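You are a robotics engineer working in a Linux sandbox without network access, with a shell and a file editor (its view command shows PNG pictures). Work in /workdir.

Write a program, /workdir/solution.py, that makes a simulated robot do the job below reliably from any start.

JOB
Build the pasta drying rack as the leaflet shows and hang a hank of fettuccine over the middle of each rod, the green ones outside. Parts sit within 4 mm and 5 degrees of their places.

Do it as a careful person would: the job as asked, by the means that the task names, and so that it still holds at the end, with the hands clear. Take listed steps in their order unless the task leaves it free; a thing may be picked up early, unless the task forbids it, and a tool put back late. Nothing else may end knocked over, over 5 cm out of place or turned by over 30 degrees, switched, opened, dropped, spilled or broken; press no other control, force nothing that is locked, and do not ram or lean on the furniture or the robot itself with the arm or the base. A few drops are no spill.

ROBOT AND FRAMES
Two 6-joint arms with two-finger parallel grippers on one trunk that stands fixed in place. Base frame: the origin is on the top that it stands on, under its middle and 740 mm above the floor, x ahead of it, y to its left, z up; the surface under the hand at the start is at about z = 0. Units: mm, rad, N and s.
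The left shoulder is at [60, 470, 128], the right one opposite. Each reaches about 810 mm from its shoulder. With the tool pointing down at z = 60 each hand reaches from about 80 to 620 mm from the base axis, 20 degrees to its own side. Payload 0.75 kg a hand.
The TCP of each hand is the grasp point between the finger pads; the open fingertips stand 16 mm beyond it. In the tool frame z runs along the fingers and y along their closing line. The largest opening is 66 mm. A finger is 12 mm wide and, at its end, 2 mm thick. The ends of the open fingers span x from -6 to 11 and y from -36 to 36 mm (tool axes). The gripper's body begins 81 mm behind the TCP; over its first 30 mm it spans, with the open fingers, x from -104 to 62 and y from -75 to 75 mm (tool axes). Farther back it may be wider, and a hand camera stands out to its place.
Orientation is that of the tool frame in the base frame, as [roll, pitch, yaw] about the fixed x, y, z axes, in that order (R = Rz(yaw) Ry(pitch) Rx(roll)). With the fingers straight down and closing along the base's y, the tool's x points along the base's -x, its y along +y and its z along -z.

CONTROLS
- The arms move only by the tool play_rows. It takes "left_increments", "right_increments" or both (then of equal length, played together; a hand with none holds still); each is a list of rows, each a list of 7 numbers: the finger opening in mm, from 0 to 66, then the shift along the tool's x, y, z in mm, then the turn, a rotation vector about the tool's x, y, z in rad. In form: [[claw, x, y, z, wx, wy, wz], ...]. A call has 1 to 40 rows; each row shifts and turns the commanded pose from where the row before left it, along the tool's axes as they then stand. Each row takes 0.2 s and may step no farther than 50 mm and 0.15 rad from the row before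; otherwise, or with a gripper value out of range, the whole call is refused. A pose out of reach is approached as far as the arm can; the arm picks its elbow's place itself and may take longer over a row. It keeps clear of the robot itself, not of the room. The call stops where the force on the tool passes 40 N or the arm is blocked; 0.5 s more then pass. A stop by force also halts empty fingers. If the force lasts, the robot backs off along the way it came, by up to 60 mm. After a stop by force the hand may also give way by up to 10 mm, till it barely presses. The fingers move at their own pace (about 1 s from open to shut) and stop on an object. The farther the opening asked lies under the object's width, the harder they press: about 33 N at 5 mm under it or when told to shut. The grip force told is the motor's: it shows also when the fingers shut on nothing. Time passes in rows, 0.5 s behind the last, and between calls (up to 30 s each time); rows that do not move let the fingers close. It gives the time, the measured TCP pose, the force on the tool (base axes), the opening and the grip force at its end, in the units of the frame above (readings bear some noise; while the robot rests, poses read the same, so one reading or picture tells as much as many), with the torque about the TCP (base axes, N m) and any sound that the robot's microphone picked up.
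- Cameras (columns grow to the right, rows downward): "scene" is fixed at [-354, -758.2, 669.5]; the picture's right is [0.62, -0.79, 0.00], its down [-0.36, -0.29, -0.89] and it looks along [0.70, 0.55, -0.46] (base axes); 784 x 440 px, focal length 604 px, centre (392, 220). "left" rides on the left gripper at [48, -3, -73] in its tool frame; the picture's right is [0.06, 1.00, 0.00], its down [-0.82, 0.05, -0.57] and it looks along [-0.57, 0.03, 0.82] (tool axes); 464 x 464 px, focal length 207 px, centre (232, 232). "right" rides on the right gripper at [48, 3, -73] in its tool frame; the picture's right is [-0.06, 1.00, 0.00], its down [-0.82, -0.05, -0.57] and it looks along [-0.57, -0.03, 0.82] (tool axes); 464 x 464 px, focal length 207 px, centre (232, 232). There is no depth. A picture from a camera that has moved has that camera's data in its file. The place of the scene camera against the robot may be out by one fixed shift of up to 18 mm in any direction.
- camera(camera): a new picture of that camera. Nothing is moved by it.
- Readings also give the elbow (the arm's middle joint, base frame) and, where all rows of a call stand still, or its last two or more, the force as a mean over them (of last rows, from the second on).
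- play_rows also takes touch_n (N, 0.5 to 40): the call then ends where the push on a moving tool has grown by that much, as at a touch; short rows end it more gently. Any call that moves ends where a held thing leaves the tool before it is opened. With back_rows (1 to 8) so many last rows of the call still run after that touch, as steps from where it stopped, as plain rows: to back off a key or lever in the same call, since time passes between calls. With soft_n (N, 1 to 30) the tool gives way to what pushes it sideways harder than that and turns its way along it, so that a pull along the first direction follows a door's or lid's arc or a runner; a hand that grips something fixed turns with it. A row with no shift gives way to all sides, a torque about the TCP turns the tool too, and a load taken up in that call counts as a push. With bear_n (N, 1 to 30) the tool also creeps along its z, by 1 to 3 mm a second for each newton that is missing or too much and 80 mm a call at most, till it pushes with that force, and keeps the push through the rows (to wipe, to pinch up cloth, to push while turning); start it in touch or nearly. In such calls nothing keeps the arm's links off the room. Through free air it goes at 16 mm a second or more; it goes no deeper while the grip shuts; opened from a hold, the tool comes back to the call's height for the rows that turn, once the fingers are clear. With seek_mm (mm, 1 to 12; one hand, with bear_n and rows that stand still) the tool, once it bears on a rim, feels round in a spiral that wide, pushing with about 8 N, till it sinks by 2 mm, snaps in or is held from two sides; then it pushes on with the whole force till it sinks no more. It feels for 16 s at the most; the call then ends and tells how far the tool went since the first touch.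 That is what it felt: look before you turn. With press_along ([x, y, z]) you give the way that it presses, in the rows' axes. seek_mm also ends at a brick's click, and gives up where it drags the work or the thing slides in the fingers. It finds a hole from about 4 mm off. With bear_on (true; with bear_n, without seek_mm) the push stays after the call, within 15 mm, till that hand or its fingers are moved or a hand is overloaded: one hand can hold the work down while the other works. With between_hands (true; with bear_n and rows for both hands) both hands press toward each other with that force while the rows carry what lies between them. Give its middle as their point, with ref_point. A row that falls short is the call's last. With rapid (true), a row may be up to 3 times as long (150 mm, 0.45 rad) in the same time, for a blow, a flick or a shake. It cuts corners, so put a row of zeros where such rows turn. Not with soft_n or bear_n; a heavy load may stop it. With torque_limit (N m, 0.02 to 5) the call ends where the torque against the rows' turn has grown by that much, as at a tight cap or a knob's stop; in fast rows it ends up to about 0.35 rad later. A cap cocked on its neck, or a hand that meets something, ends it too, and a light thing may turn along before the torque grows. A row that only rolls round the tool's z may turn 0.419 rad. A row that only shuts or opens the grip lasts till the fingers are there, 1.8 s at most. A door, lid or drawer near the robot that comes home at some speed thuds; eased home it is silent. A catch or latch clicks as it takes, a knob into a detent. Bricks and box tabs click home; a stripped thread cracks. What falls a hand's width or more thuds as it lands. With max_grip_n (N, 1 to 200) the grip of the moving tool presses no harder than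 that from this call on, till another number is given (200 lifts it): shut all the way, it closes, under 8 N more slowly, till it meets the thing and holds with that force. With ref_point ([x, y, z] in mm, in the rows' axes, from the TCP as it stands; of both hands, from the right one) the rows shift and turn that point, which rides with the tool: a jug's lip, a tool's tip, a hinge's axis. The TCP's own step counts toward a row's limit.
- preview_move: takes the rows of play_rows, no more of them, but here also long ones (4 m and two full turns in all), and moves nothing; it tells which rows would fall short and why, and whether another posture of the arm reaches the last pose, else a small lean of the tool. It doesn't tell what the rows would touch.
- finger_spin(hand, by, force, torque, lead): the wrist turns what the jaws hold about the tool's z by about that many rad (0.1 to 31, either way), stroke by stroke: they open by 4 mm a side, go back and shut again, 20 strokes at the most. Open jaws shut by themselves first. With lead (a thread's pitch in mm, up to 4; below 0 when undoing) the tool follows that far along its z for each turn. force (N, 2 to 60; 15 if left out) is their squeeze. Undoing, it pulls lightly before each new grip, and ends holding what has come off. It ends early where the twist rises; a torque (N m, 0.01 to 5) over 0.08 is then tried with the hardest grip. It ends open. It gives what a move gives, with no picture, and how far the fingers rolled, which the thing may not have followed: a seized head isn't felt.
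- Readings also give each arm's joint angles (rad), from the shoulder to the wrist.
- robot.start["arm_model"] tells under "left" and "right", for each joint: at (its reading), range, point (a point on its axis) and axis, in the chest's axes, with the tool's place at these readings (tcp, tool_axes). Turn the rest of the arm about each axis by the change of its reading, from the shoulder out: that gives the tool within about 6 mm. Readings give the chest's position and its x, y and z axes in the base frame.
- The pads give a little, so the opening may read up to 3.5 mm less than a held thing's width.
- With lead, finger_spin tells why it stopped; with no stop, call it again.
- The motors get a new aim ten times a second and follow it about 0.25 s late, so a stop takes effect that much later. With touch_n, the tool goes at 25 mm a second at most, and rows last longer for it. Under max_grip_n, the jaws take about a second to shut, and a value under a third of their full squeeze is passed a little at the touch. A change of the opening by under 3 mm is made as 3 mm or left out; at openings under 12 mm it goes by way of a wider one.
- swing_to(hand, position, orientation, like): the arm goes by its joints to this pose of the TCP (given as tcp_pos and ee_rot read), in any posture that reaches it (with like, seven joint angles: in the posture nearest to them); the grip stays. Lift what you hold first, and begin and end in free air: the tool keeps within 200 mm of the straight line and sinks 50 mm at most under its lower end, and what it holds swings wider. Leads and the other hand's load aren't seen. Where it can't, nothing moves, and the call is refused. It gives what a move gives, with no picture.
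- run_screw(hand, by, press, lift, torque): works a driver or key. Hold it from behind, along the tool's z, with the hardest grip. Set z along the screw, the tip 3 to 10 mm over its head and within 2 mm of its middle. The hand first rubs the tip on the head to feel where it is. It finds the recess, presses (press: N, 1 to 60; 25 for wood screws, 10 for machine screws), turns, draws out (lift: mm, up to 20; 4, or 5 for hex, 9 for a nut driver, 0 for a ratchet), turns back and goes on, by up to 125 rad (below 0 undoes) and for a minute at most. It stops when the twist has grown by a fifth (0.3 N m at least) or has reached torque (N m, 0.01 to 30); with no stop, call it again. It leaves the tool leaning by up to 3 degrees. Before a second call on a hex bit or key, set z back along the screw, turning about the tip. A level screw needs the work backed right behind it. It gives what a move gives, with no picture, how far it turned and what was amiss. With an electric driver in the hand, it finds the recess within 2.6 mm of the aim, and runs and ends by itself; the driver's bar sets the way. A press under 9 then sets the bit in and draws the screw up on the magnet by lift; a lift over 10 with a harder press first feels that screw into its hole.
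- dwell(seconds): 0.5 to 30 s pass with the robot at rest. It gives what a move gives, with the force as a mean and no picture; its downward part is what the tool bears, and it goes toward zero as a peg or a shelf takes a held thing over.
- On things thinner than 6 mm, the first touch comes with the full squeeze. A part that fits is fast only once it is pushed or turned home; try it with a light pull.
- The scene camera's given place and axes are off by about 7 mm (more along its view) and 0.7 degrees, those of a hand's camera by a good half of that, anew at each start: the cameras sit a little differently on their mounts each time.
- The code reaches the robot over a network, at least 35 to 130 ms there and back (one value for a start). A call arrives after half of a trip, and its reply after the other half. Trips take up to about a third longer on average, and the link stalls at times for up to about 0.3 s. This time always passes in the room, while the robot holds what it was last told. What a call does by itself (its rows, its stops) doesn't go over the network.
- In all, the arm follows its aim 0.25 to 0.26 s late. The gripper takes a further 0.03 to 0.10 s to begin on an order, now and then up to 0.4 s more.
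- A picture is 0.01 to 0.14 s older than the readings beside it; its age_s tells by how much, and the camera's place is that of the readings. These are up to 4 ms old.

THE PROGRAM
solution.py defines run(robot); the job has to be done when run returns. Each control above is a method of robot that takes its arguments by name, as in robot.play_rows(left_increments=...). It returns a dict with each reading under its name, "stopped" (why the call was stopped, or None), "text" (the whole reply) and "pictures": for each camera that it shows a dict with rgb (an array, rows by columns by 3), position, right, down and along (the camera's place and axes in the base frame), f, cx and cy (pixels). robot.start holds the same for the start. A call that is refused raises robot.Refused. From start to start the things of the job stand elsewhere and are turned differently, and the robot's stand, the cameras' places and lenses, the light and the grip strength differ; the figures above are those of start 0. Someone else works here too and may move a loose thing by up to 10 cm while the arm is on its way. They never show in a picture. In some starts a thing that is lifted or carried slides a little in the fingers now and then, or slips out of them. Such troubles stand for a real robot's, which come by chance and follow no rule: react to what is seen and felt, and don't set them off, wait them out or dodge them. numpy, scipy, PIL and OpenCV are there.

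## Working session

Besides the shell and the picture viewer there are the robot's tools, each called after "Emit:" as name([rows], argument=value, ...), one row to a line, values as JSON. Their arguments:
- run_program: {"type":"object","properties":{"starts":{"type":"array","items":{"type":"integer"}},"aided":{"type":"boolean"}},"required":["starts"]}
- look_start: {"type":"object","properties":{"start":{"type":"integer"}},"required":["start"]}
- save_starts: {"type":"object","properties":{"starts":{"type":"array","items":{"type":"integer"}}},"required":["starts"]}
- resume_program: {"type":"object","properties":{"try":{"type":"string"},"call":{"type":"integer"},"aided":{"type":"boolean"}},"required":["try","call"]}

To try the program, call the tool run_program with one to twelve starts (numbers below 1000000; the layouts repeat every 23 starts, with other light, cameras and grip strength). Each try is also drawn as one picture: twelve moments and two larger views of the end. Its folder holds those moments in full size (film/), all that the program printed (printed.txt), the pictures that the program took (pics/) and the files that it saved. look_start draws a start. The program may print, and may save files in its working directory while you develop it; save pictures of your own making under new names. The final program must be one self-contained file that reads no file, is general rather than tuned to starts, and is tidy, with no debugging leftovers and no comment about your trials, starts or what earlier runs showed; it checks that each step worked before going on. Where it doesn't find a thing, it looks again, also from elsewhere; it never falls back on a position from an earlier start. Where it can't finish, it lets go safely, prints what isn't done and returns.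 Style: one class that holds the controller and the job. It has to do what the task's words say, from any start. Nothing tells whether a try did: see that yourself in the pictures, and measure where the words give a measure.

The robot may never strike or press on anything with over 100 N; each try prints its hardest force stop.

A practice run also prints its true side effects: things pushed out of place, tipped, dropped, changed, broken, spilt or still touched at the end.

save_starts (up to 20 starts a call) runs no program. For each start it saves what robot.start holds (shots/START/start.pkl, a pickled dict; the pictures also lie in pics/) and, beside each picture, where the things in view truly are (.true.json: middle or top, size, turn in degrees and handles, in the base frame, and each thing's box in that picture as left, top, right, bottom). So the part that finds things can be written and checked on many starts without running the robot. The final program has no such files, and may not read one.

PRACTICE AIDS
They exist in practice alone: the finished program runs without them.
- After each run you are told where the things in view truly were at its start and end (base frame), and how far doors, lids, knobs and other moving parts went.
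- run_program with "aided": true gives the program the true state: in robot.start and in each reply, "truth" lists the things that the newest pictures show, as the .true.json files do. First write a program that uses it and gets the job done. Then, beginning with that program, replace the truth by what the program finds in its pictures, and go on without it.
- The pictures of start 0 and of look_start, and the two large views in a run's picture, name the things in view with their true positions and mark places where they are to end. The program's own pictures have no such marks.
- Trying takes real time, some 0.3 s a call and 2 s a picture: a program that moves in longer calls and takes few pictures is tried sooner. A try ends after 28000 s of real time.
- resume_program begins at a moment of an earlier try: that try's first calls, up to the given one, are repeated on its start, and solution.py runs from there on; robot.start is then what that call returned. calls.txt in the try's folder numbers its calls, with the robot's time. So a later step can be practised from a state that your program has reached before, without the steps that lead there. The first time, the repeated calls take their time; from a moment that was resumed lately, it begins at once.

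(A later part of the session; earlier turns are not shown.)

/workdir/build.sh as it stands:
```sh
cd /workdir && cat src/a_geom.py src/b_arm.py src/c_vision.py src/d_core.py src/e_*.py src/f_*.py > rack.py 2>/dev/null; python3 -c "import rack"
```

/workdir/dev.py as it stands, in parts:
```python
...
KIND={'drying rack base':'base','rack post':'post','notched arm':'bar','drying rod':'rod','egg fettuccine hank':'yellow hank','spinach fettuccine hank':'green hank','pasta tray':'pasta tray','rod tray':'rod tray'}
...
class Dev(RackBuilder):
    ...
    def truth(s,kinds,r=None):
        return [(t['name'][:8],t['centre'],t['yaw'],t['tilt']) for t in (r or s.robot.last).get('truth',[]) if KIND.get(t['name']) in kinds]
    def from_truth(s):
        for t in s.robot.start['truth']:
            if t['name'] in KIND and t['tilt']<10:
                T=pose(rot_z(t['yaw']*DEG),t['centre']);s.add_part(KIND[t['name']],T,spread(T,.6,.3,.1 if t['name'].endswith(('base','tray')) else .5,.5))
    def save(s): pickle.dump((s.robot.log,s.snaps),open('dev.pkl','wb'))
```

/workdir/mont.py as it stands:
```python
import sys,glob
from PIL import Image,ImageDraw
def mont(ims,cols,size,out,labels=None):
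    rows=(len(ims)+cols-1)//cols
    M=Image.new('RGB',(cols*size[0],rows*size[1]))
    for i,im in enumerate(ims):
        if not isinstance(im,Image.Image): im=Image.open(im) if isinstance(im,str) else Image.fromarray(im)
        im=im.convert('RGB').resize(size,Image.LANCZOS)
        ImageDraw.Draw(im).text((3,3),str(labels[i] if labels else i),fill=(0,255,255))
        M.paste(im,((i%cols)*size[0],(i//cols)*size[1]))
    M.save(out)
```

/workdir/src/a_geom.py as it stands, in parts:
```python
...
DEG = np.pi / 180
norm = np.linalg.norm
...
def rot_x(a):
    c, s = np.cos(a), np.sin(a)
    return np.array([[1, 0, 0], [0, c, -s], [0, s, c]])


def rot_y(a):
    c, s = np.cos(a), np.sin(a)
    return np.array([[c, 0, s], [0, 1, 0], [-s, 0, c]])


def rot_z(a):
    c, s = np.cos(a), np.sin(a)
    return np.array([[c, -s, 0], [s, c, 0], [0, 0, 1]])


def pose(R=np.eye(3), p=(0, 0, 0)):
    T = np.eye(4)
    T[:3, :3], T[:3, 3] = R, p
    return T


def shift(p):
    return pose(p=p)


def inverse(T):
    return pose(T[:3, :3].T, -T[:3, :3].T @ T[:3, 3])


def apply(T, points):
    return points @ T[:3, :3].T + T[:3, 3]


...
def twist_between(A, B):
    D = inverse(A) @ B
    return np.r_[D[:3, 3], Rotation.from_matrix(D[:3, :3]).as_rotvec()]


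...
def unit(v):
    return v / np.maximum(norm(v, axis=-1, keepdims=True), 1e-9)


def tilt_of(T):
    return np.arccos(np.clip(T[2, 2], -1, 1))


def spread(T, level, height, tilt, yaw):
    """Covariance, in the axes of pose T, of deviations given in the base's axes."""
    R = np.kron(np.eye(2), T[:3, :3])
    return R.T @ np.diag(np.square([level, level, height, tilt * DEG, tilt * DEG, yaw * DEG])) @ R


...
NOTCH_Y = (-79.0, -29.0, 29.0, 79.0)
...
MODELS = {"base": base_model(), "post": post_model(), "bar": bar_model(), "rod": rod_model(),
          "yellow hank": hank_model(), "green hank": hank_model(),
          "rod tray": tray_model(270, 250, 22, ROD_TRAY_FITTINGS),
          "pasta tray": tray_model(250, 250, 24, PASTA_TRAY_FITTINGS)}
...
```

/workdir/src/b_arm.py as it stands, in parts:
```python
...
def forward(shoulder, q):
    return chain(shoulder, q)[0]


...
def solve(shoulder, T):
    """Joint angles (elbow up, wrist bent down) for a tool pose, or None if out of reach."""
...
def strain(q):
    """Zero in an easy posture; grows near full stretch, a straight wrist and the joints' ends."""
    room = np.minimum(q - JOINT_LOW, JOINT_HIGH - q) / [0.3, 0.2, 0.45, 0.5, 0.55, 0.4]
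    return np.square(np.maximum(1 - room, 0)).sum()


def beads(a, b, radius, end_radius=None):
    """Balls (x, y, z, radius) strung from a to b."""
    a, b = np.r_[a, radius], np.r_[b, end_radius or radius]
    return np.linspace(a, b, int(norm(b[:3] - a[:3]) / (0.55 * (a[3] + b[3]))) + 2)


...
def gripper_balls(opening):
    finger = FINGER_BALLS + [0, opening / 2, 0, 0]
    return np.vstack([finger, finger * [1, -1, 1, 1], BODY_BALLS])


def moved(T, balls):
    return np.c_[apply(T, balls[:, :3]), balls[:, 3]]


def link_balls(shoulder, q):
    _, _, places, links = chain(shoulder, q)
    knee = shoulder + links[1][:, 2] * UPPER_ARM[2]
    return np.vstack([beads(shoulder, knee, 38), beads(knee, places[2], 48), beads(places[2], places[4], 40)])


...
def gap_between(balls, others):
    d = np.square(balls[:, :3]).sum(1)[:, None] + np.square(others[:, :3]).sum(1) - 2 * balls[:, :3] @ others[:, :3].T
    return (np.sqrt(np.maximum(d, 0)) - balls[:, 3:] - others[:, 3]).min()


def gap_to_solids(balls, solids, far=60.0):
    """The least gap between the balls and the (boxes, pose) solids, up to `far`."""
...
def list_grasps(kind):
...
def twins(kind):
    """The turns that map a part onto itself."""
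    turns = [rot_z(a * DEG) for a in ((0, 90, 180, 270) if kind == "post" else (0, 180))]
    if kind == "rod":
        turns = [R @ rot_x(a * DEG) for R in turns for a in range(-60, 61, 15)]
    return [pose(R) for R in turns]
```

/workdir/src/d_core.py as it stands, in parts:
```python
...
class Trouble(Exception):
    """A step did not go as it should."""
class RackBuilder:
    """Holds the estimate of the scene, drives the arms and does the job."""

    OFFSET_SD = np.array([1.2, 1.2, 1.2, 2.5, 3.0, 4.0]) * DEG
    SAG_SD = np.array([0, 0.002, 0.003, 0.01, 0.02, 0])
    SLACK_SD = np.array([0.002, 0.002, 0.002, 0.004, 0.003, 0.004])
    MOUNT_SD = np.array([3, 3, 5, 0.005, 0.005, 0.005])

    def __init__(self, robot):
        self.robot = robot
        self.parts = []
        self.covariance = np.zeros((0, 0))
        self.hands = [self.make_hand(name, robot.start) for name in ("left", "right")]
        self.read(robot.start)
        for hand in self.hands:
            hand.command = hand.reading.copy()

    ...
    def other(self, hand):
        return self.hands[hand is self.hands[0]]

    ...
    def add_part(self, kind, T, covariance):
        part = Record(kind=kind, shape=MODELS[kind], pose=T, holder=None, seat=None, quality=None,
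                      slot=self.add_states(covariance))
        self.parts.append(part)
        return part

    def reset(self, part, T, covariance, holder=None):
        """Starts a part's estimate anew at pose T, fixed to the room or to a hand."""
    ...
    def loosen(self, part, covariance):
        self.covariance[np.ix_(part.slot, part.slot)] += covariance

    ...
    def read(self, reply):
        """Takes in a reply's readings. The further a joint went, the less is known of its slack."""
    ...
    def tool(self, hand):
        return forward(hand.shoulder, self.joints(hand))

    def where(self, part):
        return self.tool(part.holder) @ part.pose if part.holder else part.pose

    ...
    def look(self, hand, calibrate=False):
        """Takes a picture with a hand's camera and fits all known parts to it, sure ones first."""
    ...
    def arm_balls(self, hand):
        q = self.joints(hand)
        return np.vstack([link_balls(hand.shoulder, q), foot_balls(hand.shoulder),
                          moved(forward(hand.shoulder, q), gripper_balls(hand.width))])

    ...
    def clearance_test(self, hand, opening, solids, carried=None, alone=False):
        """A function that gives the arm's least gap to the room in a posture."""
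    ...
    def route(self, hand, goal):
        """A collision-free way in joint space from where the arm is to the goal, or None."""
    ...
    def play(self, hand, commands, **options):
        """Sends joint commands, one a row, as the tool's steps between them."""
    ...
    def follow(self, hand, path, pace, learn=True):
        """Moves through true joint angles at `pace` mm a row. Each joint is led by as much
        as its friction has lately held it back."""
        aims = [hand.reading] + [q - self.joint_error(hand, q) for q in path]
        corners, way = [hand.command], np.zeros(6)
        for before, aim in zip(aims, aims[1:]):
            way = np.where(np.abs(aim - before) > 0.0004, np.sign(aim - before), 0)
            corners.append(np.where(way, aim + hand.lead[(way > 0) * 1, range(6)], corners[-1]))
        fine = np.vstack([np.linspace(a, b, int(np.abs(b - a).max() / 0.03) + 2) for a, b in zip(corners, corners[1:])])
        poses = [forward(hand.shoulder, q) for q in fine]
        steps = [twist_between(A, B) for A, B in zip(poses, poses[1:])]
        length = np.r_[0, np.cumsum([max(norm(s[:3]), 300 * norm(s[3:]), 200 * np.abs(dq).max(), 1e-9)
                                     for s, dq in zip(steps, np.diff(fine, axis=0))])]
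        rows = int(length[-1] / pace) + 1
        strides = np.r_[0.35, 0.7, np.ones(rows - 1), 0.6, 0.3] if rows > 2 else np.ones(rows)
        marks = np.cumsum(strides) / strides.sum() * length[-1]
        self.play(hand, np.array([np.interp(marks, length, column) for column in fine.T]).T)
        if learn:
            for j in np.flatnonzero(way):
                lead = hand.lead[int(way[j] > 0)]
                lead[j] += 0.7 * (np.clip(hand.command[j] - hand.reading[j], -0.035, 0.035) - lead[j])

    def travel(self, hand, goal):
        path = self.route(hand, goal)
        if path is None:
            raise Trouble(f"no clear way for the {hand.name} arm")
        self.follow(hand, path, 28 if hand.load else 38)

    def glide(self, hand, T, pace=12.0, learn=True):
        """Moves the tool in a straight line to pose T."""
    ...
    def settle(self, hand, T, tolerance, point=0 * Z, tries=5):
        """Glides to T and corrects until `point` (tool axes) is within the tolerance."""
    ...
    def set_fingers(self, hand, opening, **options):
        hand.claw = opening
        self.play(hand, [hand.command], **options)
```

```bash
cd /workdir; cat > src/e_plan.py <<'E'

    # ------------------------------------------------------------ planning

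    def seat_pose(self, seat):
        """Where the part of a seat belongs, given where the parts under it are."""
        under = [self.where(support.part) for support in seat.supports]
        if seat.kind == "post":
            return under[0] @ shift((seat.at, 0, 85))
        if seat.kind == "bar":
            return under[0] @ shift(82 * Z)
        if seat.kind == "rod":
            a, b = (apply(T, np.array([0, seat.at, 6.7])) for T in under)
            return level_pose((a + b) / 2, b - a)
        return level_pose(under[0][:3, 3], under[0][:3, 0]) @ shift(-47 * Z)

    @staticmethod
    def approach(hand, T, rise):
        """Postures with the tool at T, backed off from it and raised from it, or None."""
        postures = []
        for U in (T, T @ shift(-BACK_OFF * Z), shift(rise * Z) @ T):
            postures.append(solve(hand.shoulder, U))
            if postures[-1] is None or np.abs(postures[-1] - postures[0]).max() > 0.9:
                return None
        return postures

    def crowding(self, hand, grip, shape, T, postures, solids):
        """A cost for how near a grasp of a shape at pose T comes to other things."""
        there, back, up = postures
        for step in (0, 0.4):
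            balls = moved(grip.tool @ shift(-step * BACK_OFF * Z), gripper_balls(grip.opening))
            if gap_to_solids(balls, [(shape.boxes, np.eye(4))]) < 1:
                return np.inf
        opened = self.clearance_test(hand, grip.opening, solids, alone=True)
        shut = self.clearance_test(hand, grip.width, solids, alone=True)
        gap = opened(there)
        if gap > 1:
            gap = min(gap, opened(0.6 * there + 0.4 * back), opened(back) - 3, shut((there + up) / 2), shut(up) - 3)
        return 4 * max(1 - gap / 12, 0) ** 2 if gap > 1 else np.inf

    def plan(self, parts, goal, rise, others=(), hands=None):
        """The cheapest way to carry one of the parts to the goal pose, or None."""
        kind, options, known = parts[0].kind, [], {}
        for hand in hands or self.hands:
            for grip in GRASPS[kind]:
                ends = [[(part, self.where(part), LIFT) for part in parts],
                        [(twin, goal @ twin, rise) for twin in twins(kind)]]
                for side in (0, 1):
                    ends[side] = [Record(what=what, pose=T, postures=postures, cost=2 * max(map(strain, postures)))
                                  for what, T, height in ends[side]
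                                  if (postures := self.approach(hand, T @ grip.tool, height))]
                    if not ends[0]:
                        ends[1] = []
                options += [Record(hand=hand, grip=grip, pick=pick, place=place, part=pick.what, twin=place.what,
                                   cost=grip.cost + pick.cost + place.cost + pick.what.failures
                                   + 0.5 * (1 - (place.pose[:3, :3] @ pick.pose[2, :3])[2]) * (kind == "rod"))
                            for pick in ends[0] for place in ends[1]]
        best = None
        for option in sorted(options, key=lambda option: option.cost):
            if best and option.cost >= best.cost:
                break
            for end, solids in ((option.pick, self.solids(but=[option.part])),
                                (option.place, self.solids(but=[option.part]) + list(others))):
                if np.isfinite(option.cost):
                    if id(end) not in known:
                        known[id(end)] = self.crowding(option.hand, option.grip, option.part.shape, end.pose,
                                                       end.postures, solids)
                    option.cost += known[id(end)]
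            if option.cost < (best.cost if best else np.inf):
                best = option
        return best

    def viewpoint(self, hand, targets, busy, solids, beside=None, ranges=(90, 130, 190, 270), leans=(30, 45, 60, 75)):
        """A posture from which the hand's camera sees the target points, clear of the `busy`
        balls, and if it can at right angles to the direction `beside`."""
        middle, options = np.mean(targets, axis=0), []
        for azimuth in np.arange(0, 360, 20) * DEG:
            aligned = abs(unit(beside[:2]) @ [np.cos(azimuth), np.sin(azimuth)]) if beside is not None else 0
            for lean in leans:
                for roll in range(4):
                    R = rot_z(azimuth) @ rot_y((180 - lean) * DEG) @ rot_z(roll * np.pi / 2)
                    for reach in ranges:
                        T = pose(R, middle) @ shift((-0.1 * reach, 0, -reach))
                        q = solve(hand.shoulder, T)
                        if q is not None:
                            cost = strain(q) + reach / 90 + abs(lean - 55) / 60 + 0.6 * aligned ** 2
                            options.append((cost + 0.15 * norm(q - hand.reading), q, T))
        gap = self.clearance_test(hand, 66, solids, alone=True)
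        for _, q, T in sorted(options, key=lambda option: option[0])[:400]:
            eye = (T @ hand.mount)[:3, 3]
            sight = np.vstack([beads(eye, target + 0.15 * (eye - target), 3) for target in targets])
            balls = np.vstack([link_balls(hand.shoulder, q), moved(T, gripper_balls(66))])
            if (gap_between(balls, busy) > 30 and gap_between(sight, busy) > 3 and gap(q) > 25
                    and gap_to_solids(sight, solids) > 0):
                return q
        return None
E
python3 - <<'E'
import re
s=open('src/a_geom.py').read()
s=s.replace('''def tilt_of(T):''','''def level_pose(p, along):
    """The pose at p whose x runs along the given way and whose y is level."""
    x = unit(along)
    y = unit(np.cross(Z, x))
    return pose(np.c_[x, y, np.cross(x, y)], p)


def tilt_of(T):''')
open('src/a_geom.py','w').write(s)
s=open('src/b_arm.py').read()
s+='''

GRASPS = {kind: list_grasps(kind) for kind in ("post", "bar", "rod", "yellow hank", "green hank")}
BACK_OFF, LIFT = 50.0, 40.0
'''
open('src/b_arm.py','w').write(s)
s=open('src/d_core.py').read()
s=s.replace("holder=None, seat=None, quality=None,","holder=None, seat=None, quality=None, failures=0,")
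open('src/d_core.py','w').write(s)
E
sh build.sh
cat > plan0.py <<'E'
import sys,pickle,time,json
from dev import *
class Fake:
    class Refused(Exception): pass
    def __init__(s,n): s.start=pickle.load(open(f'shots/{n}/start.pkl','rb'))
def world(n):
    b=RackBuilder(Fake(n));T={}
    for c in ['scene','left','right']:
        for t in json.load(open(f'shots/{n}/pics/000_{c}.true.json'))['things']: T[(t['name'],tuple(t['centre']))]=t
    for k,t in sorted(T.items()):
        if t['name'] in KIND:
            U=pose(rot_z(t['yaw']*DEG)@rot_x(t['tilt']*DEG*(-1 if np.sin(t['yaw']*DEG)<0 else 1)),t['centre']);b.add_part(KIND[t['name']],U,spread(U,1,1,1,1))
    return b
def describe(o):
    if o is None: return 'NONE'
    T=o.place.pose@o.grip.tool;U=o.pick.pose@o.grip.tool
    return f"{o.hand.name[0]} {o.cost:.1f} w{o.grip.width} l{np.degrees(np.arccos(-U[2,2])):.0f}/{np.degrees(np.arccos(-T[2,2])):.0f}{'f' if T[2,0]>.01 else ''}"
if __name__=='__main__':
  for n in map(int,sys.argv[1:]):
    b=world(n);base=next(p for p in b.parts if p.kind=='base');t=time.time()
    ground=Record(part=base)
    S=lambda kind,at,*sup:Record(kind=kind,at=at,supports=sup,part=None)
    posts=[S('post',x,ground) for x in (-95,95)];bars=[S('bar',0,p) for p in posts];rods=[S('rod',y,*bars) for y in NOTCH_Y]
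    steps=[posts,bars,rods,[S('yellow hank',0,r) for r in rods[1:3]],[S('green hank',0,r) for r in rods[::3]]]
    out=[]
    for step in steps:
        while any(s.part is None for s in step):
            todo=[s for s in step if s.part is None];kind=todo[0].kind;rise={'post':40,'bar':40,'rod':30}.get(kind,115)
            free=[p for p in b.parts if p.kind==kind and p.seat is None]
            if not free: out.append('missing');break
            plans=[b.plan(free,b.seat_pose(s),rise) for s in todo]
            tight=[b.plan(free,b.seat_pose(s),rise,[(MODELS[kind].boxes,b.seat_pose(o)) for o in todo if o is not s]) for s in todo] if len(todo)>1 else plans
            i=np.argmax([(c.cost if c else 99)-(p.cost if p else 50) for p,c in zip(plans,tight)]);s,o=todo[i],plans[i]
            out.append(describe(o));s.part=o.part if o else free[0];s.part.seat=s;s.part.pose=b.seat_pose(s)
    print(n,base.pose[:2,3],'%.0f'%np.degrees(np.arctan2(*base.pose[1::-1,0])),' | '.join(out),'%.0fs'%(time.time()-t),flush=True)
E
(python3 plan0.py $(seq 0 11) > /tmp/a.txt 2>&1 & python3 plan0.py $(seq 12 22) > /tmp/b.txt 2>&1; wait); cat /tmp/a.txt /tmp/b.txt
```

```text
0 [363. -72.] 164 l 0.5 w22 l60/60 | l 0.1 w22 l30/30 | r 1.4 w44 l30/30 | r 1.7 w44 l15/15 | l 1.1 w12 l0/60 | l 0.7 w12 l0/60 | l 0.6 w12 l0/45 | l 0.5 w12 l0/30 | r 3.3 w18 l45/45f | r 0.8 w18 l30/30 | NONE | r 1.2 w18 l15/15 10s
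1 [291.  -3.] 173 l 0.1 w22 l30/30 | l 0.1 w22 l30/30 | r 2.0 w44 l45/45 | r 2.3 w44 l15/15 | l 0.5 w12 l0/30 | l 0.5 w12 l0/30 | l 0.5 w12 l0/15 | l 2.5 w12 l2/15 | NONE | r 1.3 w18 l30/30 | NONE | r 1.4 w18 l15/15 9s
2 [395. -64.] -86 l 0.9 w22 l60/60 | l 0.1 w22 l30/30 | r 2.0 w44 l30/30 | r 1.1 w44 l15/15 | l 1.2 w12 l15/61 | l 1.2 w12 l15/61 | l 1.2 w12 l15/47 | l 1.3 w12 l0/60 | r 0.3 w18 l30/30 | r 1.3 w18 l30/30 | r 0.9 w18 l15/15 | r 3.3 w18 l45/45f 9s
3 [290. -84.] 155 l 0.5 w22 l60/60 | l 0.1 w22 l30/30 | r 1.4 w44 l15/15 | r 1.4 w44 l0/0 | l 0.7 w12 l0/60 | l 0.7 w12 l0/45 | l 0.6 w12 l0/45 | l 0.5 w12 l0/30 | r 2.8 w18 l30/30 | r 1.3 w18 l15/15 | NONE | r 1.3 w18 l15/15 9s
4 [253. -48.] 75 l 0.3 w22 l45/45 | l 0.1 w22 l30/30 | r 1.1 w44 l15/15 | r 1.8 w44 l30/30 | l 0.6 w12 l0/45 | l 0.5 w12 l0/30 | l 1.1 w12 l15/21 | l 0.5 w12 l0/30 | r 0.2 w18 l15/15 | NONE | r 0.8 w18 l15/15 | r 0.6 w18 l15/15 9s
5 [306.  -7.] 10 l 0.1 w22 l30/30 | l 0.1 w22 l30/30 | r 1.2 w44 l15/15 | r 2.0 w44 l45/45 | l 0.6 w12 l0/30 | l 0.5 w12 l0/30 | l 0.5 w12 l0/15 | l 0.5 w12 l0/15 | r 0.4 w18 l30/30 | r 2.4 w18 l45/45f | NONE | r 1.0 w18 l15/15 9s
6 [247. -60.] -169 l 0.1 w22 l30/30 | l 0.1 w22 l30/30 | r 1.2 w44 l15/15 | r 1.1 w44 l15/15 | l 0.7 w12 l0/45 | l 0.5 w12 l0/30 | l 0.5 w12 l0/15 | l 0.5 w12 l0/15 | r 0.5 w18 l30/30 | NONE | r 2.1 w18 l30/30 | r 0.7 w18 l15/15 9s
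7 [ 325. -141.] 13 r 0.3 w22 l45/45 | l 0.4 w22 l45/45 | r 1.0 w44 l0/0 | r 1.1 w44 l15/15 | l 0.7 w12 l0/45 | r 1.3 w12 l30/30 | r 3.1 w12 l30/30 | l 0.5 w12 l0/30 | r 0.2 w18 l15/15 | r 0.3 w18 l30/30 | r 0.6 w18 l15/15 | r 1.2 w18 l15/15 7s
8 [ 301. -181.] 169 r 0.3 w22 l45/45 | l 0.4 w22 l45/45 | r 1.1 w44 l15/15 | r 1.0 w44 l0/0 | l 0.7 w12 l0/60 | l 0.6 w12 l0/45 | r 3.1 w12 l30/30 | NONE | r 0.5 w18 l30/30 | r 0.4 w18 l30/30 | r 1.4 w18 l15/15 | r 0.8 w18 l15/15 6s
9 [371. -29.] 156 l 0.3 w22 l45/45 | l 0.1 w22 l30/30 | r 3.0 w44 l45/45 | r 2.5 w24 l15/15 | l 0.7 w12 l0/60 | l 0.7 w12 l0/60 | l 0.6 w12 l0/45 | l 0.6 w12 l0/45 | NONE | r 4.2 w18 l45/45f | NONE | r 2.1 w18 l30/30 8s
10 [298. -57.] -1 l 0.1 w22 l30/30 | l 0.3 w22 l45/45 | r 1.3 w44 l15/15 | r 1.5 w44 l30/30 | l 0.6 w12 l0/45 | l 0.6 w12 l0/30 | l 0.5 w12 l0/30 | l 0.5 w12 l0/15 | r 0.5 w18 l30/30 | r 0.9 w18 l30/30 | r 0.9 w18 l15/15 | r 4.0 w18 l45/45f 9s
11 [276. -26.] -26 l 0.1 w22 l30/30 | l 0.1 w22 l30/30 | r 2.0 w44 l30/30 | r 2.4 w44 l15/15 | l 0.6 w12 l0/45 | l 0.5 w12 l0/30 | l 0.5 w12 l0/30 | l 0.5 w12 l0/30 | NONE | r 4.3 w18 l45/45f | NONE | r 1.7 w18 l0/0 9s
12 [249. -47.] 20 l 0.1 w22 l30/30 | l 0.1 w22 l30/30 | r 1.1 w44 l15/15 | r 1.4 w44 l15/15 | l 0.8 w12 l0/45 | l 0.5 w12 l0/30 | l 0.5 w12 l0/15 | l 0.5 w12 l0/15 | r 0.3 w18 l30/30 | r 0.4 w18 l30/30 | r 0.7 w18 l15/15 | r 1.9 w18 l30/30 9s
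13 [367. -35.] -16 l 0.1 w22 l30/30 | l 0.3 w22 l45/45 | r 2.3 w44 l30/30 | r 2.7 w44 l45/45 | l 0.7 w12 l0/60 | l 0.6 w12 l0/45 | l 0.6 w12 l0/30 | l 0.5 w12 l0/30 | NONE | NONE | NONE | r 1.6 w18 l15/15 8s
14 [281. -49.] 95 l 0.6 w22 l45/45 | l 0.1 w22 l30/30 | r 1.1 w44 l15/15 | r 1.8 w44 l30/30 | l 0.7 w12 l0/60 | l 0.8 w12 l0/60 | l 1.0 w12 l15/21 | l 1.3 w12 l15/21 | r 0.3 w18 l30/30 | r 0.3 w18 l30/30 | r 1.2 w18 l30/30 | r 0.6 w18 l15/15 8s
15 [253. -43.] -96 l 0.1 w22 l30/30 | l 0.3 w22 l30/30 | r 1.3 w44 l30/30 | r 1.1 w44 l15/15 | l 0.6 w12 l0/45 | l 0.6 w12 l0/45 | l 0.6 w12 l0/45 | l 0.7 w12 l0/45 | r 0.2 w18 l15/15 | r 0.3 w18 l30/30 | r 0.6 w18 l15/15 | r 1.2 w18 l15/15 8s
16 [394. -52.] -75 l 0.1 w22 l30/30 | l 1.1 w22 l45/45 | r 2.0 w44 l45/45 | r 1.3 w44 l15/15 | l 1.3 w12 l15/61 | l 1.2 w12 l15/61 | l 1.3 w12 l15/61 | l 1.6 w12 l15/61 | r 0.5 w18 l30/30 | r 2.6 w18 l45/45f | NONE | r 1.2 w18 l15/15 7s
17 [350. -48.] 125 l 0.6 w22 l45/45 | l 0.2 w22 l30/30 | r 1.8 w44 l15/15 | r 2.3 w44 l30/30 | l 1.2 w12 l15/61 | l 1.2 w12 l15/61 | l 1.7 w12 l30/30 | l 2.3 w12 l30/30 | r 4.5 w18 l45/45f | r 1.0 w18 l30/30 | NONE | r 1.3 w18 l15/15 7s
18 [ 333. -105.] 138 r 0.9 w22 l60/60 | l 0.1 w22 l30/30 | r 1.5 w44 l0/0 | r 1.8 w44 l0/0 | l 1.6 w12 l15/61 | l 1.2 w12 l15/61 | l 1.4 w12 l15/61 | l 2.5 w12 l45/45f | r 4.2 w18 l45/45f | r 1.4 w18 l15/15 | NONE | r 1.4 w18 l0/0 8s
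19 [370. -98.] -98 l 0.1 w22 l30/30 | r 2.2 w22 l45/45 | r 1.3 w44 l30/30 | r 1.1 w44 l15/15 | l 1.2 w12 l15/61 | l 0.9 w12 l0/60 | l 0.7 w12 l0/60 | r 4.2 w12 l33/30 | r 0.3 w18 l30/30 | r 0.3 w18 l30/30 | r 0.7 w18 l15/15 | r 1.3 w18 l30/30 8s
20 [ 293. -132.] 17 r 0.3 w22 l45/45 | l 0.7 w22 l45/45 | r 1.0 w44 l0/0 | r 1.1 w44 l15/15 | l 0.6 w12 l0/30 | r 1.3 w12 l30/30 | r 3.1 w12 l33/33 | l 0.5 w12 l0/30 | r 0.2 w18 l15/15 | r 0.3 w18 l30/30 | r 0.6 w18 l15/15 | r 1.1 w18 l15/15 7s
21 [309. -86.] -1 l 0.1 w22 l30/30 | l 0.3 w22 l45/45 | r 1.2 w44 l15/15 | r 1.3 w44 l15/15 | l 1.1 w12 l0/60 | l 0.6 w12 l0/45 | l 0.5 w12 l0/30 | l 0.5 w12 l0/30 | r 0.4 w18 l30/30 | r 0.6 w18 l30/30 | r 0.8 w18 l15/15 | r 3.1 w18 l45/45f 9s
22 [249. -69.] -13 l 0.1 w22 l30/30 | l 0.3 w22 l45/45 | r 1.3 w44 l0/0 | r 1.3 w44 l15/15 | l 0.6 w12 l0/45 | l 0.6 w12 l0/30 | l 0.5 w12 l0/30 | l 0.5 w12 l0/15 | r 0.9 w18 l30/30 | r 1.5 w18 l30/30 | NONE | r 1.1 w18 l15/15 9s
```

```bash
cd /workdir; python3 - <<'E'
s=open('src/d_core.py').read()
old=s[s.index("        if learn:\n            for j in np.flatnonzero(way):"):s.index("    def travel(")]
new='''        if learn:
            lag = hand.command - hand.reading
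            if (np.abs(lag) > self.MOST_LAG).any():
                self.play(hand, [hand.reading])
                raise Trouble(f"something holds the {hand.name} arm back")
            for j in np.flatnonzero(way):
                lead = hand.lead[int(way[j] > 0)]
                lead[j] += 0.7 * (lag[j] - lead[j])

'''
s=s.replace(old,new)
s=s.replace("    MOUNT_SD = np.array([3, 3, 5, 0.005, 0.005, 0.005])\n","    MOUNT_SD = np.array([3, 3, 5, 0.005, 0.005, 0.005])\n    MOST_LAG = np.array([0.015, 0.035, 0.03, 0.04, 0.04, 0.04])\n")
open('src/d_core.py','w').write(s)
E
cat > src/f_job.py <<'E'

    # ------------------------------------------------------------ the two arms

    @staticmethod
    def swept_balls(hand, postures, opening=66.0):
        return np.vstack([np.vstack([link_balls(hand.shoulder, q), moved(forward(hand.shoulder, q), gripper_balls(opening))])
                          for q in postures])

    def park(self, hand):
        side = -np.sign(hand.shoulder[1])
        self.travel(hand, np.array([0.25 * side, -0.55, 1.75, 0, 1.5, 0]))

    def make_way(self, hand, postures):
        """Parks the other arm if it stands near any of this arm's coming postures."""
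        if gap_between(self.swept_balls(hand, postures), self.arm_balls(self.other(hand))) < 25:
            self.park(self.other(hand))

    def go(self, hand, q):
        """Travels to a posture, with the other arm parked first if it bars the way."""
        self.make_way(hand, [q])
        if self.route(hand, q) is None:
            self.park(self.other(hand))
        self.travel(hand, q)

    def watch(self, hand, targets, busy, beside=None):
        """Brings a hand's camera to where it sees the targets; tells whether there is such a place."""
        q = self.viewpoint(hand, targets, busy, self.solids(), beside)
        if q is None or self.route(hand, q) is None:
            return False
        hand.claw = 66.0
        self.travel(hand, q)
        return True

    # ------------------------------------------------------------ picking up

    def pick(self, plan):
        hand, part, grip = plan.hand, plan.part, plan.grip
        self.make_way(hand, plan.pick.postures)
        hand.claw = grip.opening
        self.go(hand, plan.pick.postures[1])
        self.look(hand)
        self.glide(hand, part.pose @ grip.tool @ shift(-25 * Z))
        self.look(hand)
        self.settle(hand, part.pose @ grip.tool, 1.2)
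        self.look(hand)
        self.set_fingers(hand, 0.0, max_grip_n=FITS[part.kind].grip)
        T = part.pose @ inverse(plan.twin)
        self.reset(part, T, spread(T, 1.5, 1.0, 2, 2), hand)
        self.glide(hand, shift(LIFT * Z) @ self.tool(hand), 10, learn=False)
        self.look(hand)
E
cat >> src/b_arm.py <<'E'
FITS = {"post": Record(tips=np.array([-97 * Z]), depth=24.0, rise=40.0, grip=200),
        "bar": Record(tips=np.array([-13 * Z]), depth=28.0, rise=44.0, grip=200),
        "rod": Record(tips=np.array([95 * X, -95 * X]), depth=12.0, rise=30.0, grip=200),
        "yellow hank": Record(tips=np.array([-55 * Z]), depth=108.0, rise=118.0, grip=5),
        "green hank": Record(tips=np.array([-55 * Z]), depth=108.0, rise=118.0, grip=5)}
E
sh build.sh
cat > solution.py <<'E'
import sys;sys.path.insert(0,'/workdir')
from dev import *
from plan0 import describe
import traceback
def down(az,lean,p): return pose(rot_z(az*DEG)@rot_y((180-lean)*DEG),p)
def run(robot):
    b=Dev(robot)
    try: job(b)
    except Exception: traceback.print_exc(file=sys.stdout)
    b.save()
def job(b):
    b.from_truth();L,R=b.hands
    b.look(R,True);b.look(L,True)
    for h,T in ((L,down(-20,0,[290,150,250])),(R,down(20,0,[300,-250,250])),(R,down(70,10,[290,-180,200])),(L,down(-70,10,[290,200,230]))):
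        b.travel(h,solve(h.shoulder,T));b.look(h,True)
    base=next(p for p in b.parts if p.kind=='base')
    ground=Record(part=base)
    S=lambda kind,at,*sup:Record(kind=kind,at=at,supports=sup,part=None)
    for k,seat in enumerate([S('post',x,ground) for x in (-95,95)]):
        plan=b.plan([p for p in b.parts if p.kind=='post' and not p.seat],b.seat_pose(seat),40);print(describe(plan))
        H=plan.hand;O=b.other(H);post=plan.part
        b.pick(plan);print('width',H.width,b.robot.last.get('left_gripper_force'),'inhand',twist_between(inverse(plan.twin@plan.grip.tool),post.pose)*[1,1,1,57,57,57])
        def goal(h): return shift(h*Z)@b.seat_pose(seat)
        tip=-97*Z
        def rel(): return np.r_[apply(inverse(goal(24))@b.where(post),tip)-tip,twist_between(goal(24),b.where(post))[3:]/DEG]
        b.make_way(H,plan.place.postures)
        b.go(H,solve(H.shoulder,goal(45)@inverse(post.pose)));b.look(H);print('   seen',rel())
        ok=b.watch(O,[apply(goal(28),tip),apply(goal(60),tip)],b.swept_balls(H,plan.place.postures,42),(b.tool(H)@H.mount)[:3,3]-goal(0)[:3,3]);print('watch',ok)
        b.look(O);print('   seen',rel())
        for kk in range(2):
            for i in range(3):
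                b.glide(H,goal(27)@inverse(post.pose));print('tip',rel(),(H.lead*1000).round().ravel())
            b.look(H);print('   seen',rel());b.look(O);print('   seen',rel())
        for h in (21,15,6,-3):
            b.glide(H,goal(h)@inverse(post.pose),4,False);print(h,'tip',rel(),b.robot.last[H.name+'_ft_force'])
            b.loosen(post,spread(post.pose,.5,.5,.5,.5));b.loosen(base,spread(base.pose,.5,0,0,.2));b.look(O);print('   seen',rel(),b.truth(['post','base']))
        b.set_fingers(H,plan.grip.opening);T=b.where(post);b.reset(post,T,spread(T,1.5,1.5,2,2))
        b.glide(H,b.tool(H)@shift(-50*Z),learn=False);b.look(H);b.look(O);print(twist_between(goal(0),post.pose)*[1,1,1,57,57,57],b.truth(['post','base']))
        post.seat=seat;seat.part=post
E
```

```text
(no output)
```

Emit:
run_program(starts=[0], aided=true)

```text
start 0: the program ran to its end; ended at 58 s after 49 calls; force stops 0; side effects: none; picture: runs/009_start0/film.png
truly, at the start (base frame, mm): drying rack base middle [363.0, -72.0, 12.0], turned 164.0 degrees; rack post middle [425.0, 217.0, 101.0], turned -91.0 degrees; notched arm middle [333.0, -289.0, 17.0], turned -95.0 degrees; rack post middle [424.0, 122.0, 101.0], turned -91.0 degrees; notched arm middle [327.0, -349.0, 17.0], turned -95.0 degrees; drying rod middle [238.0, 199.0, 22.0], turned -91.0 degrees; spinach fettuccine hank middle [229.0, -428.0, 59.0], turned -95.0 degrees; drying rod middle [281.0, 198.0, 22.0], turned -91.0 degrees; egg fettuccine hank middle [289.0, -434.0, 59.0], turned -95.0 degrees; drying rod middle [324.0, 198.0, 22.0], turned -91.0 degrees; egg fettuccine hank middle [408.0, -445.0, 59.0], turned -95.0 degrees; drying rod middle [367.0, 197.0, 22.0], turned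 -91.0 degrees; spinach fettuccine hank middle [349.0, -439.0, 59.0], turned -95.0 degrees; pasta tray middle [324.0, -377.0, 12.0], turned -95.0 degrees; rod tray middle [333.0, 198.0, 11.0], turned -91.0 degrees; leaflet middle [616.0, -462.0, 133.0], turned -89.0 degrees
truly, at the end (base frame, mm): drying rack base middle [363.0, -72.0, 12.0], turned 164.0 degrees; rack post middle [451.0, -92.0, 104.0], turned -16.0 degrees; notched arm middle [333.0, -289.0, 17.0], turned -95.0 degrees; rack post middle [424.0, 122.0, 101.0], turned -91.0 degrees; notched arm middle [327.0, -349.0, 17.0], turned -95.0 degrees; drying rod middle [238.0, 199.0, 22.0], turned -91.0 degrees; spinach fettuccine hank middle [229.0, -428.0, 59.0], turned -95.0 degrees; drying rod middle [281.0, 198.0, 22.0], turned -91.0 degrees; egg fettuccine hank middle [289.0, -434.0, 59.0], turned -95.0 degrees; drying rod middle [324.0, 198.0, 22.0], turned -91.0 degrees; egg fettuccine hank middle [408.0, -445.0, 59.0], turned -95.0 degrees; drying rod middle [367.0, 197.0, 22.0], turned -91.0 degrees; spinach fettuccine hank middle [349.0, -439.0, 59.0], turned -95.0 degrees; pasta tray middle [324.0, -377.0, 12.0], turned -95.0 degrees; leaflet middle [616.0, -462.0, 133.0], turned -89.0 degrees; rod tray middle [333.0, 198.0, 11.0], turned -91.0 degrees
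4.0, 122.0, 101.0], -91.0, 0)]
15 tip [-2.14  0.91 -0.45  0.16  0.86 -0.52] [-5.2, 14.7, 3.9]
  look 38 r ba86/176 ro59/28 ro63/32 ro72/23 po*90/124
   seen [-1.75  1.66  0.6   0.8   0.64 -0.74] [('drying r', [363.0, -72.0, 12.0], 164.0, 0), ('rack pos', [455.0, -102.0, 119.0], -17.0, 1), ('rack pos', [424.0, 122.0, 101.0], -91.0, 0)]
6 tip [-3.89  1.8   0.32  0.32  1.63 -0.5 ] [-4.2, 11.1, 9.3]
  look 40 r ba87/179 ro61/28 ro61/32 ro72/23 po*87/127
   seen [-1.9   1.51  0.66  0.11  0.37 -0.58] [('drying r', [363.0, -72.0, 12.0], 164.0, 0), ('rack pos', [455.0, -103.0, 119.0], -17.0, 2), ('rack pos', [424.0, 122.0, 101.0], -91.0, 0)]
-3 tip [-8.19  1.82 -0.1   0.4   2.52 -0.43] [-2.7, 4.3, 13.1]
  look 42 r ba84/179 ro61/28 ro60/32 ro68/25 po*33/127
   seen [-8.23  1.78 -0.14  0.4   2.5  -0.49] [('drying r', [363.0, -72.0, 12.0], 164.0, 0), ('rack pos', [459.0, -104.0, 120.0], -16.0, 3), ('rack pos', [424.0, 122.0, 101.0], -91.0, 0)]
  look 45 l 
  look 46 r ba89/176 ro55/28 ro62/32 ro68/23 po90/112
[ 3.14 -2.64  3.69  2.48  2.7   1.13] [('drying r', [363.0, -72.0, 12.0], 164.0, 0), ('rack pos', [451.0, -92.0, 104.0], -16.0, 5), ('rack pos', [424.0, 122.0, 101.0], -91.0, 0)]
l 0.1 w22 l30/30
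Traceback (most recent call last):
  File "solution.py", line 8, in run
    try: job(b)
         ~~~^^^
  File "solution.py", line 22, in job
    b.pick(plan);print('width',H.width,b.robot.last.get('left_gripper_force'),'inhand',twist_between(inverse(plan.twin@plan.grip.tool),post.pose)*[1,1,1,57,57,57])
    ~~~~~~^^^^^^
  File "/workdir/rack.py", line 1035, in pick
    self.go(hand, plan.pick.postures[1])
    ~~~~~~~^^^^^^^^^^^^^^^^^^^^^^^^^^^^^
  File "/workdir/rack.py", line 1018, in go
    self.travel(hand, q)
    ~~~~~~~~~~~^^^^^^^^^
  File "/workdir/rack.py", line 877, in travel
    self.follow(hand, path, 28 if hand.load else 38)
    ~~~~~~~~~~~^^^^^^^^^^^^^^^^^^^^^^^^^^^^^^^^^^^^^
  File "/workdir/rack.py", line 867, in follow
    self.play(hand, [hand.reading])
    ~~~~~~~~~^^^^^^^^^^^^^^^^^^^^^^
  File "/workdir/rack.py", line 840, in play
    reply = self.robot.play_rows(**{hand.name + "_increments": rows}, **options)
  File "/workdir/dev.py", line 13, in call
    r=f(**k);s.n+=1;s.last=r;s.t=r.get('time',s.t)
Refused: row 1 steps farther than a row can; nothing moved
```

```bash
cd /workdir; cut -c1-200 runs/009_start0/printed.txt | sed -n 7,42p; python3 -c "
from mont import *
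import glob
f=sorted(glob.glob('runs/009_start0/ov/*.jpg'));print([x[-7:-4] for x in f])
f=[f[i] for i in (6,7,8,9,10,11,12,13,16)]
mont(f,3,(520,520),'v/m.png',[x[-7:-4] for x in f])"
```

```text
l 0.5 w22 l59/60
  look 12 l ba95/60 ro83/26 ro71/32 ro83/43 ro82/59 ro83/65 po91/100
  look 14 l ba96/59 ro93/17 ro73/25 ro73/31 ro79/43 ro86/48 po94/115
  look 17 l ba92/61 ro89/16 ro60/21 ro72/27 ro87/37 ro84/46 po92/125
  look 20 l ba96/66 ro77/15 ro71/24 ro63/28 ro84/32 ro78/33 po*94/126
width 21.0 None inhand [ 0.4  -0.4   0.49  0.82  0.2   0.01]
  look 22 l ba96/46 po*97/125
   seen [ 3.29  7.02 16.02 -0.13  0.06 -0.99]
watch True
  look 24 r ba89/186 ro55/31 ro59/30 ro71/17 po*86/128 po94/12
   seen [ 3.74  5.68 15.65  0.1   0.11 -1.05]
tip [-0.39  0.91  8.73  0.22  0.37 -0.55] [ -2. -14. -11.   8.  -5.  -0.   2.   3.  -3.   2.  -2.  -7.]
tip [-1.21  1.21  7.62  0.12  0.32 -0.38] [ -2. -14.  -8.   8.  -5.  -5.   2.   6.  -3.   2.   1.  -7.]
tip [-0.21 -0.53  2.42 -0.09 -0.04  0.21] [ -2. -14.  -8.   8.  -5.  -6.   2.   4.   0.   3.  -2.  -7.]
  look 28 l 
   seen [-0.21 -0.53  2.42 -0.09 -0.04  0.21]
  look 29 r ba86/181 ro57/30 ro61/32 ro66/23 po*90/123
   seen [ 0.62 -0.49  2.47  0.05 -0.08  0.13]
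tip [-0.01  1.94  5.08  0.42  0.01  0.09] [ -2. -14.  -1.   8.  -5.  -6.   2.   3.   0.   3.  -2.  -8.]
tip [-0.66  2.08  4.2   0.51  0.11  0.13] [ -2. -16.  -1.   8.  -5.  -3.   2.   3.   7.   5.  -2.  -8.]
tip [ 0.09 -0.08 -0.17  0.15 -0.18  0.11] [ -2. -19.  -1.   8.  -5.  -3.   2.   3.   5.   6.  -2.  -3.]
  look 33 l 
   seen [ 0.09 -0.08 -0.17  0.15 -0.18  0.11]
  look 34 r ba88/180 ro61/30 ro64/32 ro70/23 po*88/119
   seen [ 0.42 -0.14 -0.75  0.19 -0.25  0.01]
21 tip [-0.9   0.19 -0.95  0.04  0.42 -0.15] [0.9, -1.8, 2.3]
  look 36 r ba88/180 ro59/30 ro68/32 ro71/23 po*92/123
   seen [-0.98  0.06 -0.24  0.41  0.54 -0.4 ] [('drying r', [363.0, -72.0, 12.0], 164.0, 0), ('rack pos', [455.0, -100.0, 119.0], -17.0, 0), ('rack pos', [424.0, 122.0, 101.0], -91.0, 0)]
15 tip [-2.14  0.91 -0.45  0.16  0.86 -0.52] [-5.2, 14.7, 3.9]
  look 38 r ba86/176 ro59/28 ro63/32 ro72/23 po*90/124
   seen [-1.75  1.66  0.6   0.8   0.64 -0.74] [('drying r', [363.0, -72.0, 12.0], 164.0, 0), ('rack pos', [455.0, -102.0, 119.0], -17.0, 1), ('rack pos', [424.0, 122.0, 101.0], -91.0, 0)]
6 tip [-3.89  1.8   0.32  0.32  1.63 -0.5 ] [-4.2, 11.1, 9.3]
  look 40 r ba87/179 ro61/28 ro61/32 ro72/23 po*87/127
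   seen [-1.9   1.51  0.66  0.11  0.37 -0.58] [('drying r', [363.0, -72.0, 12.0], 164.0, 0), ('rack pos', [455.0, -103.0, 119.0], -17.0, 2), ('rack pos', [424.0, 122.0, 101.0], -91.0, 0)]
-3 tip [-8.19  1.82 -0.1   0.4   2.52 -0.43] [-2.7, 4.3, 13.1]
  look 42 r ba84/179 ro61/28 ro60/32 ro68/25 po*33/127
['001', '002', '004', '006', '008', '010', '012', '014', '017', '020', '022', '024', '028', '029', '033', '034', '036', '038', '040', '042', '045', '046']
```

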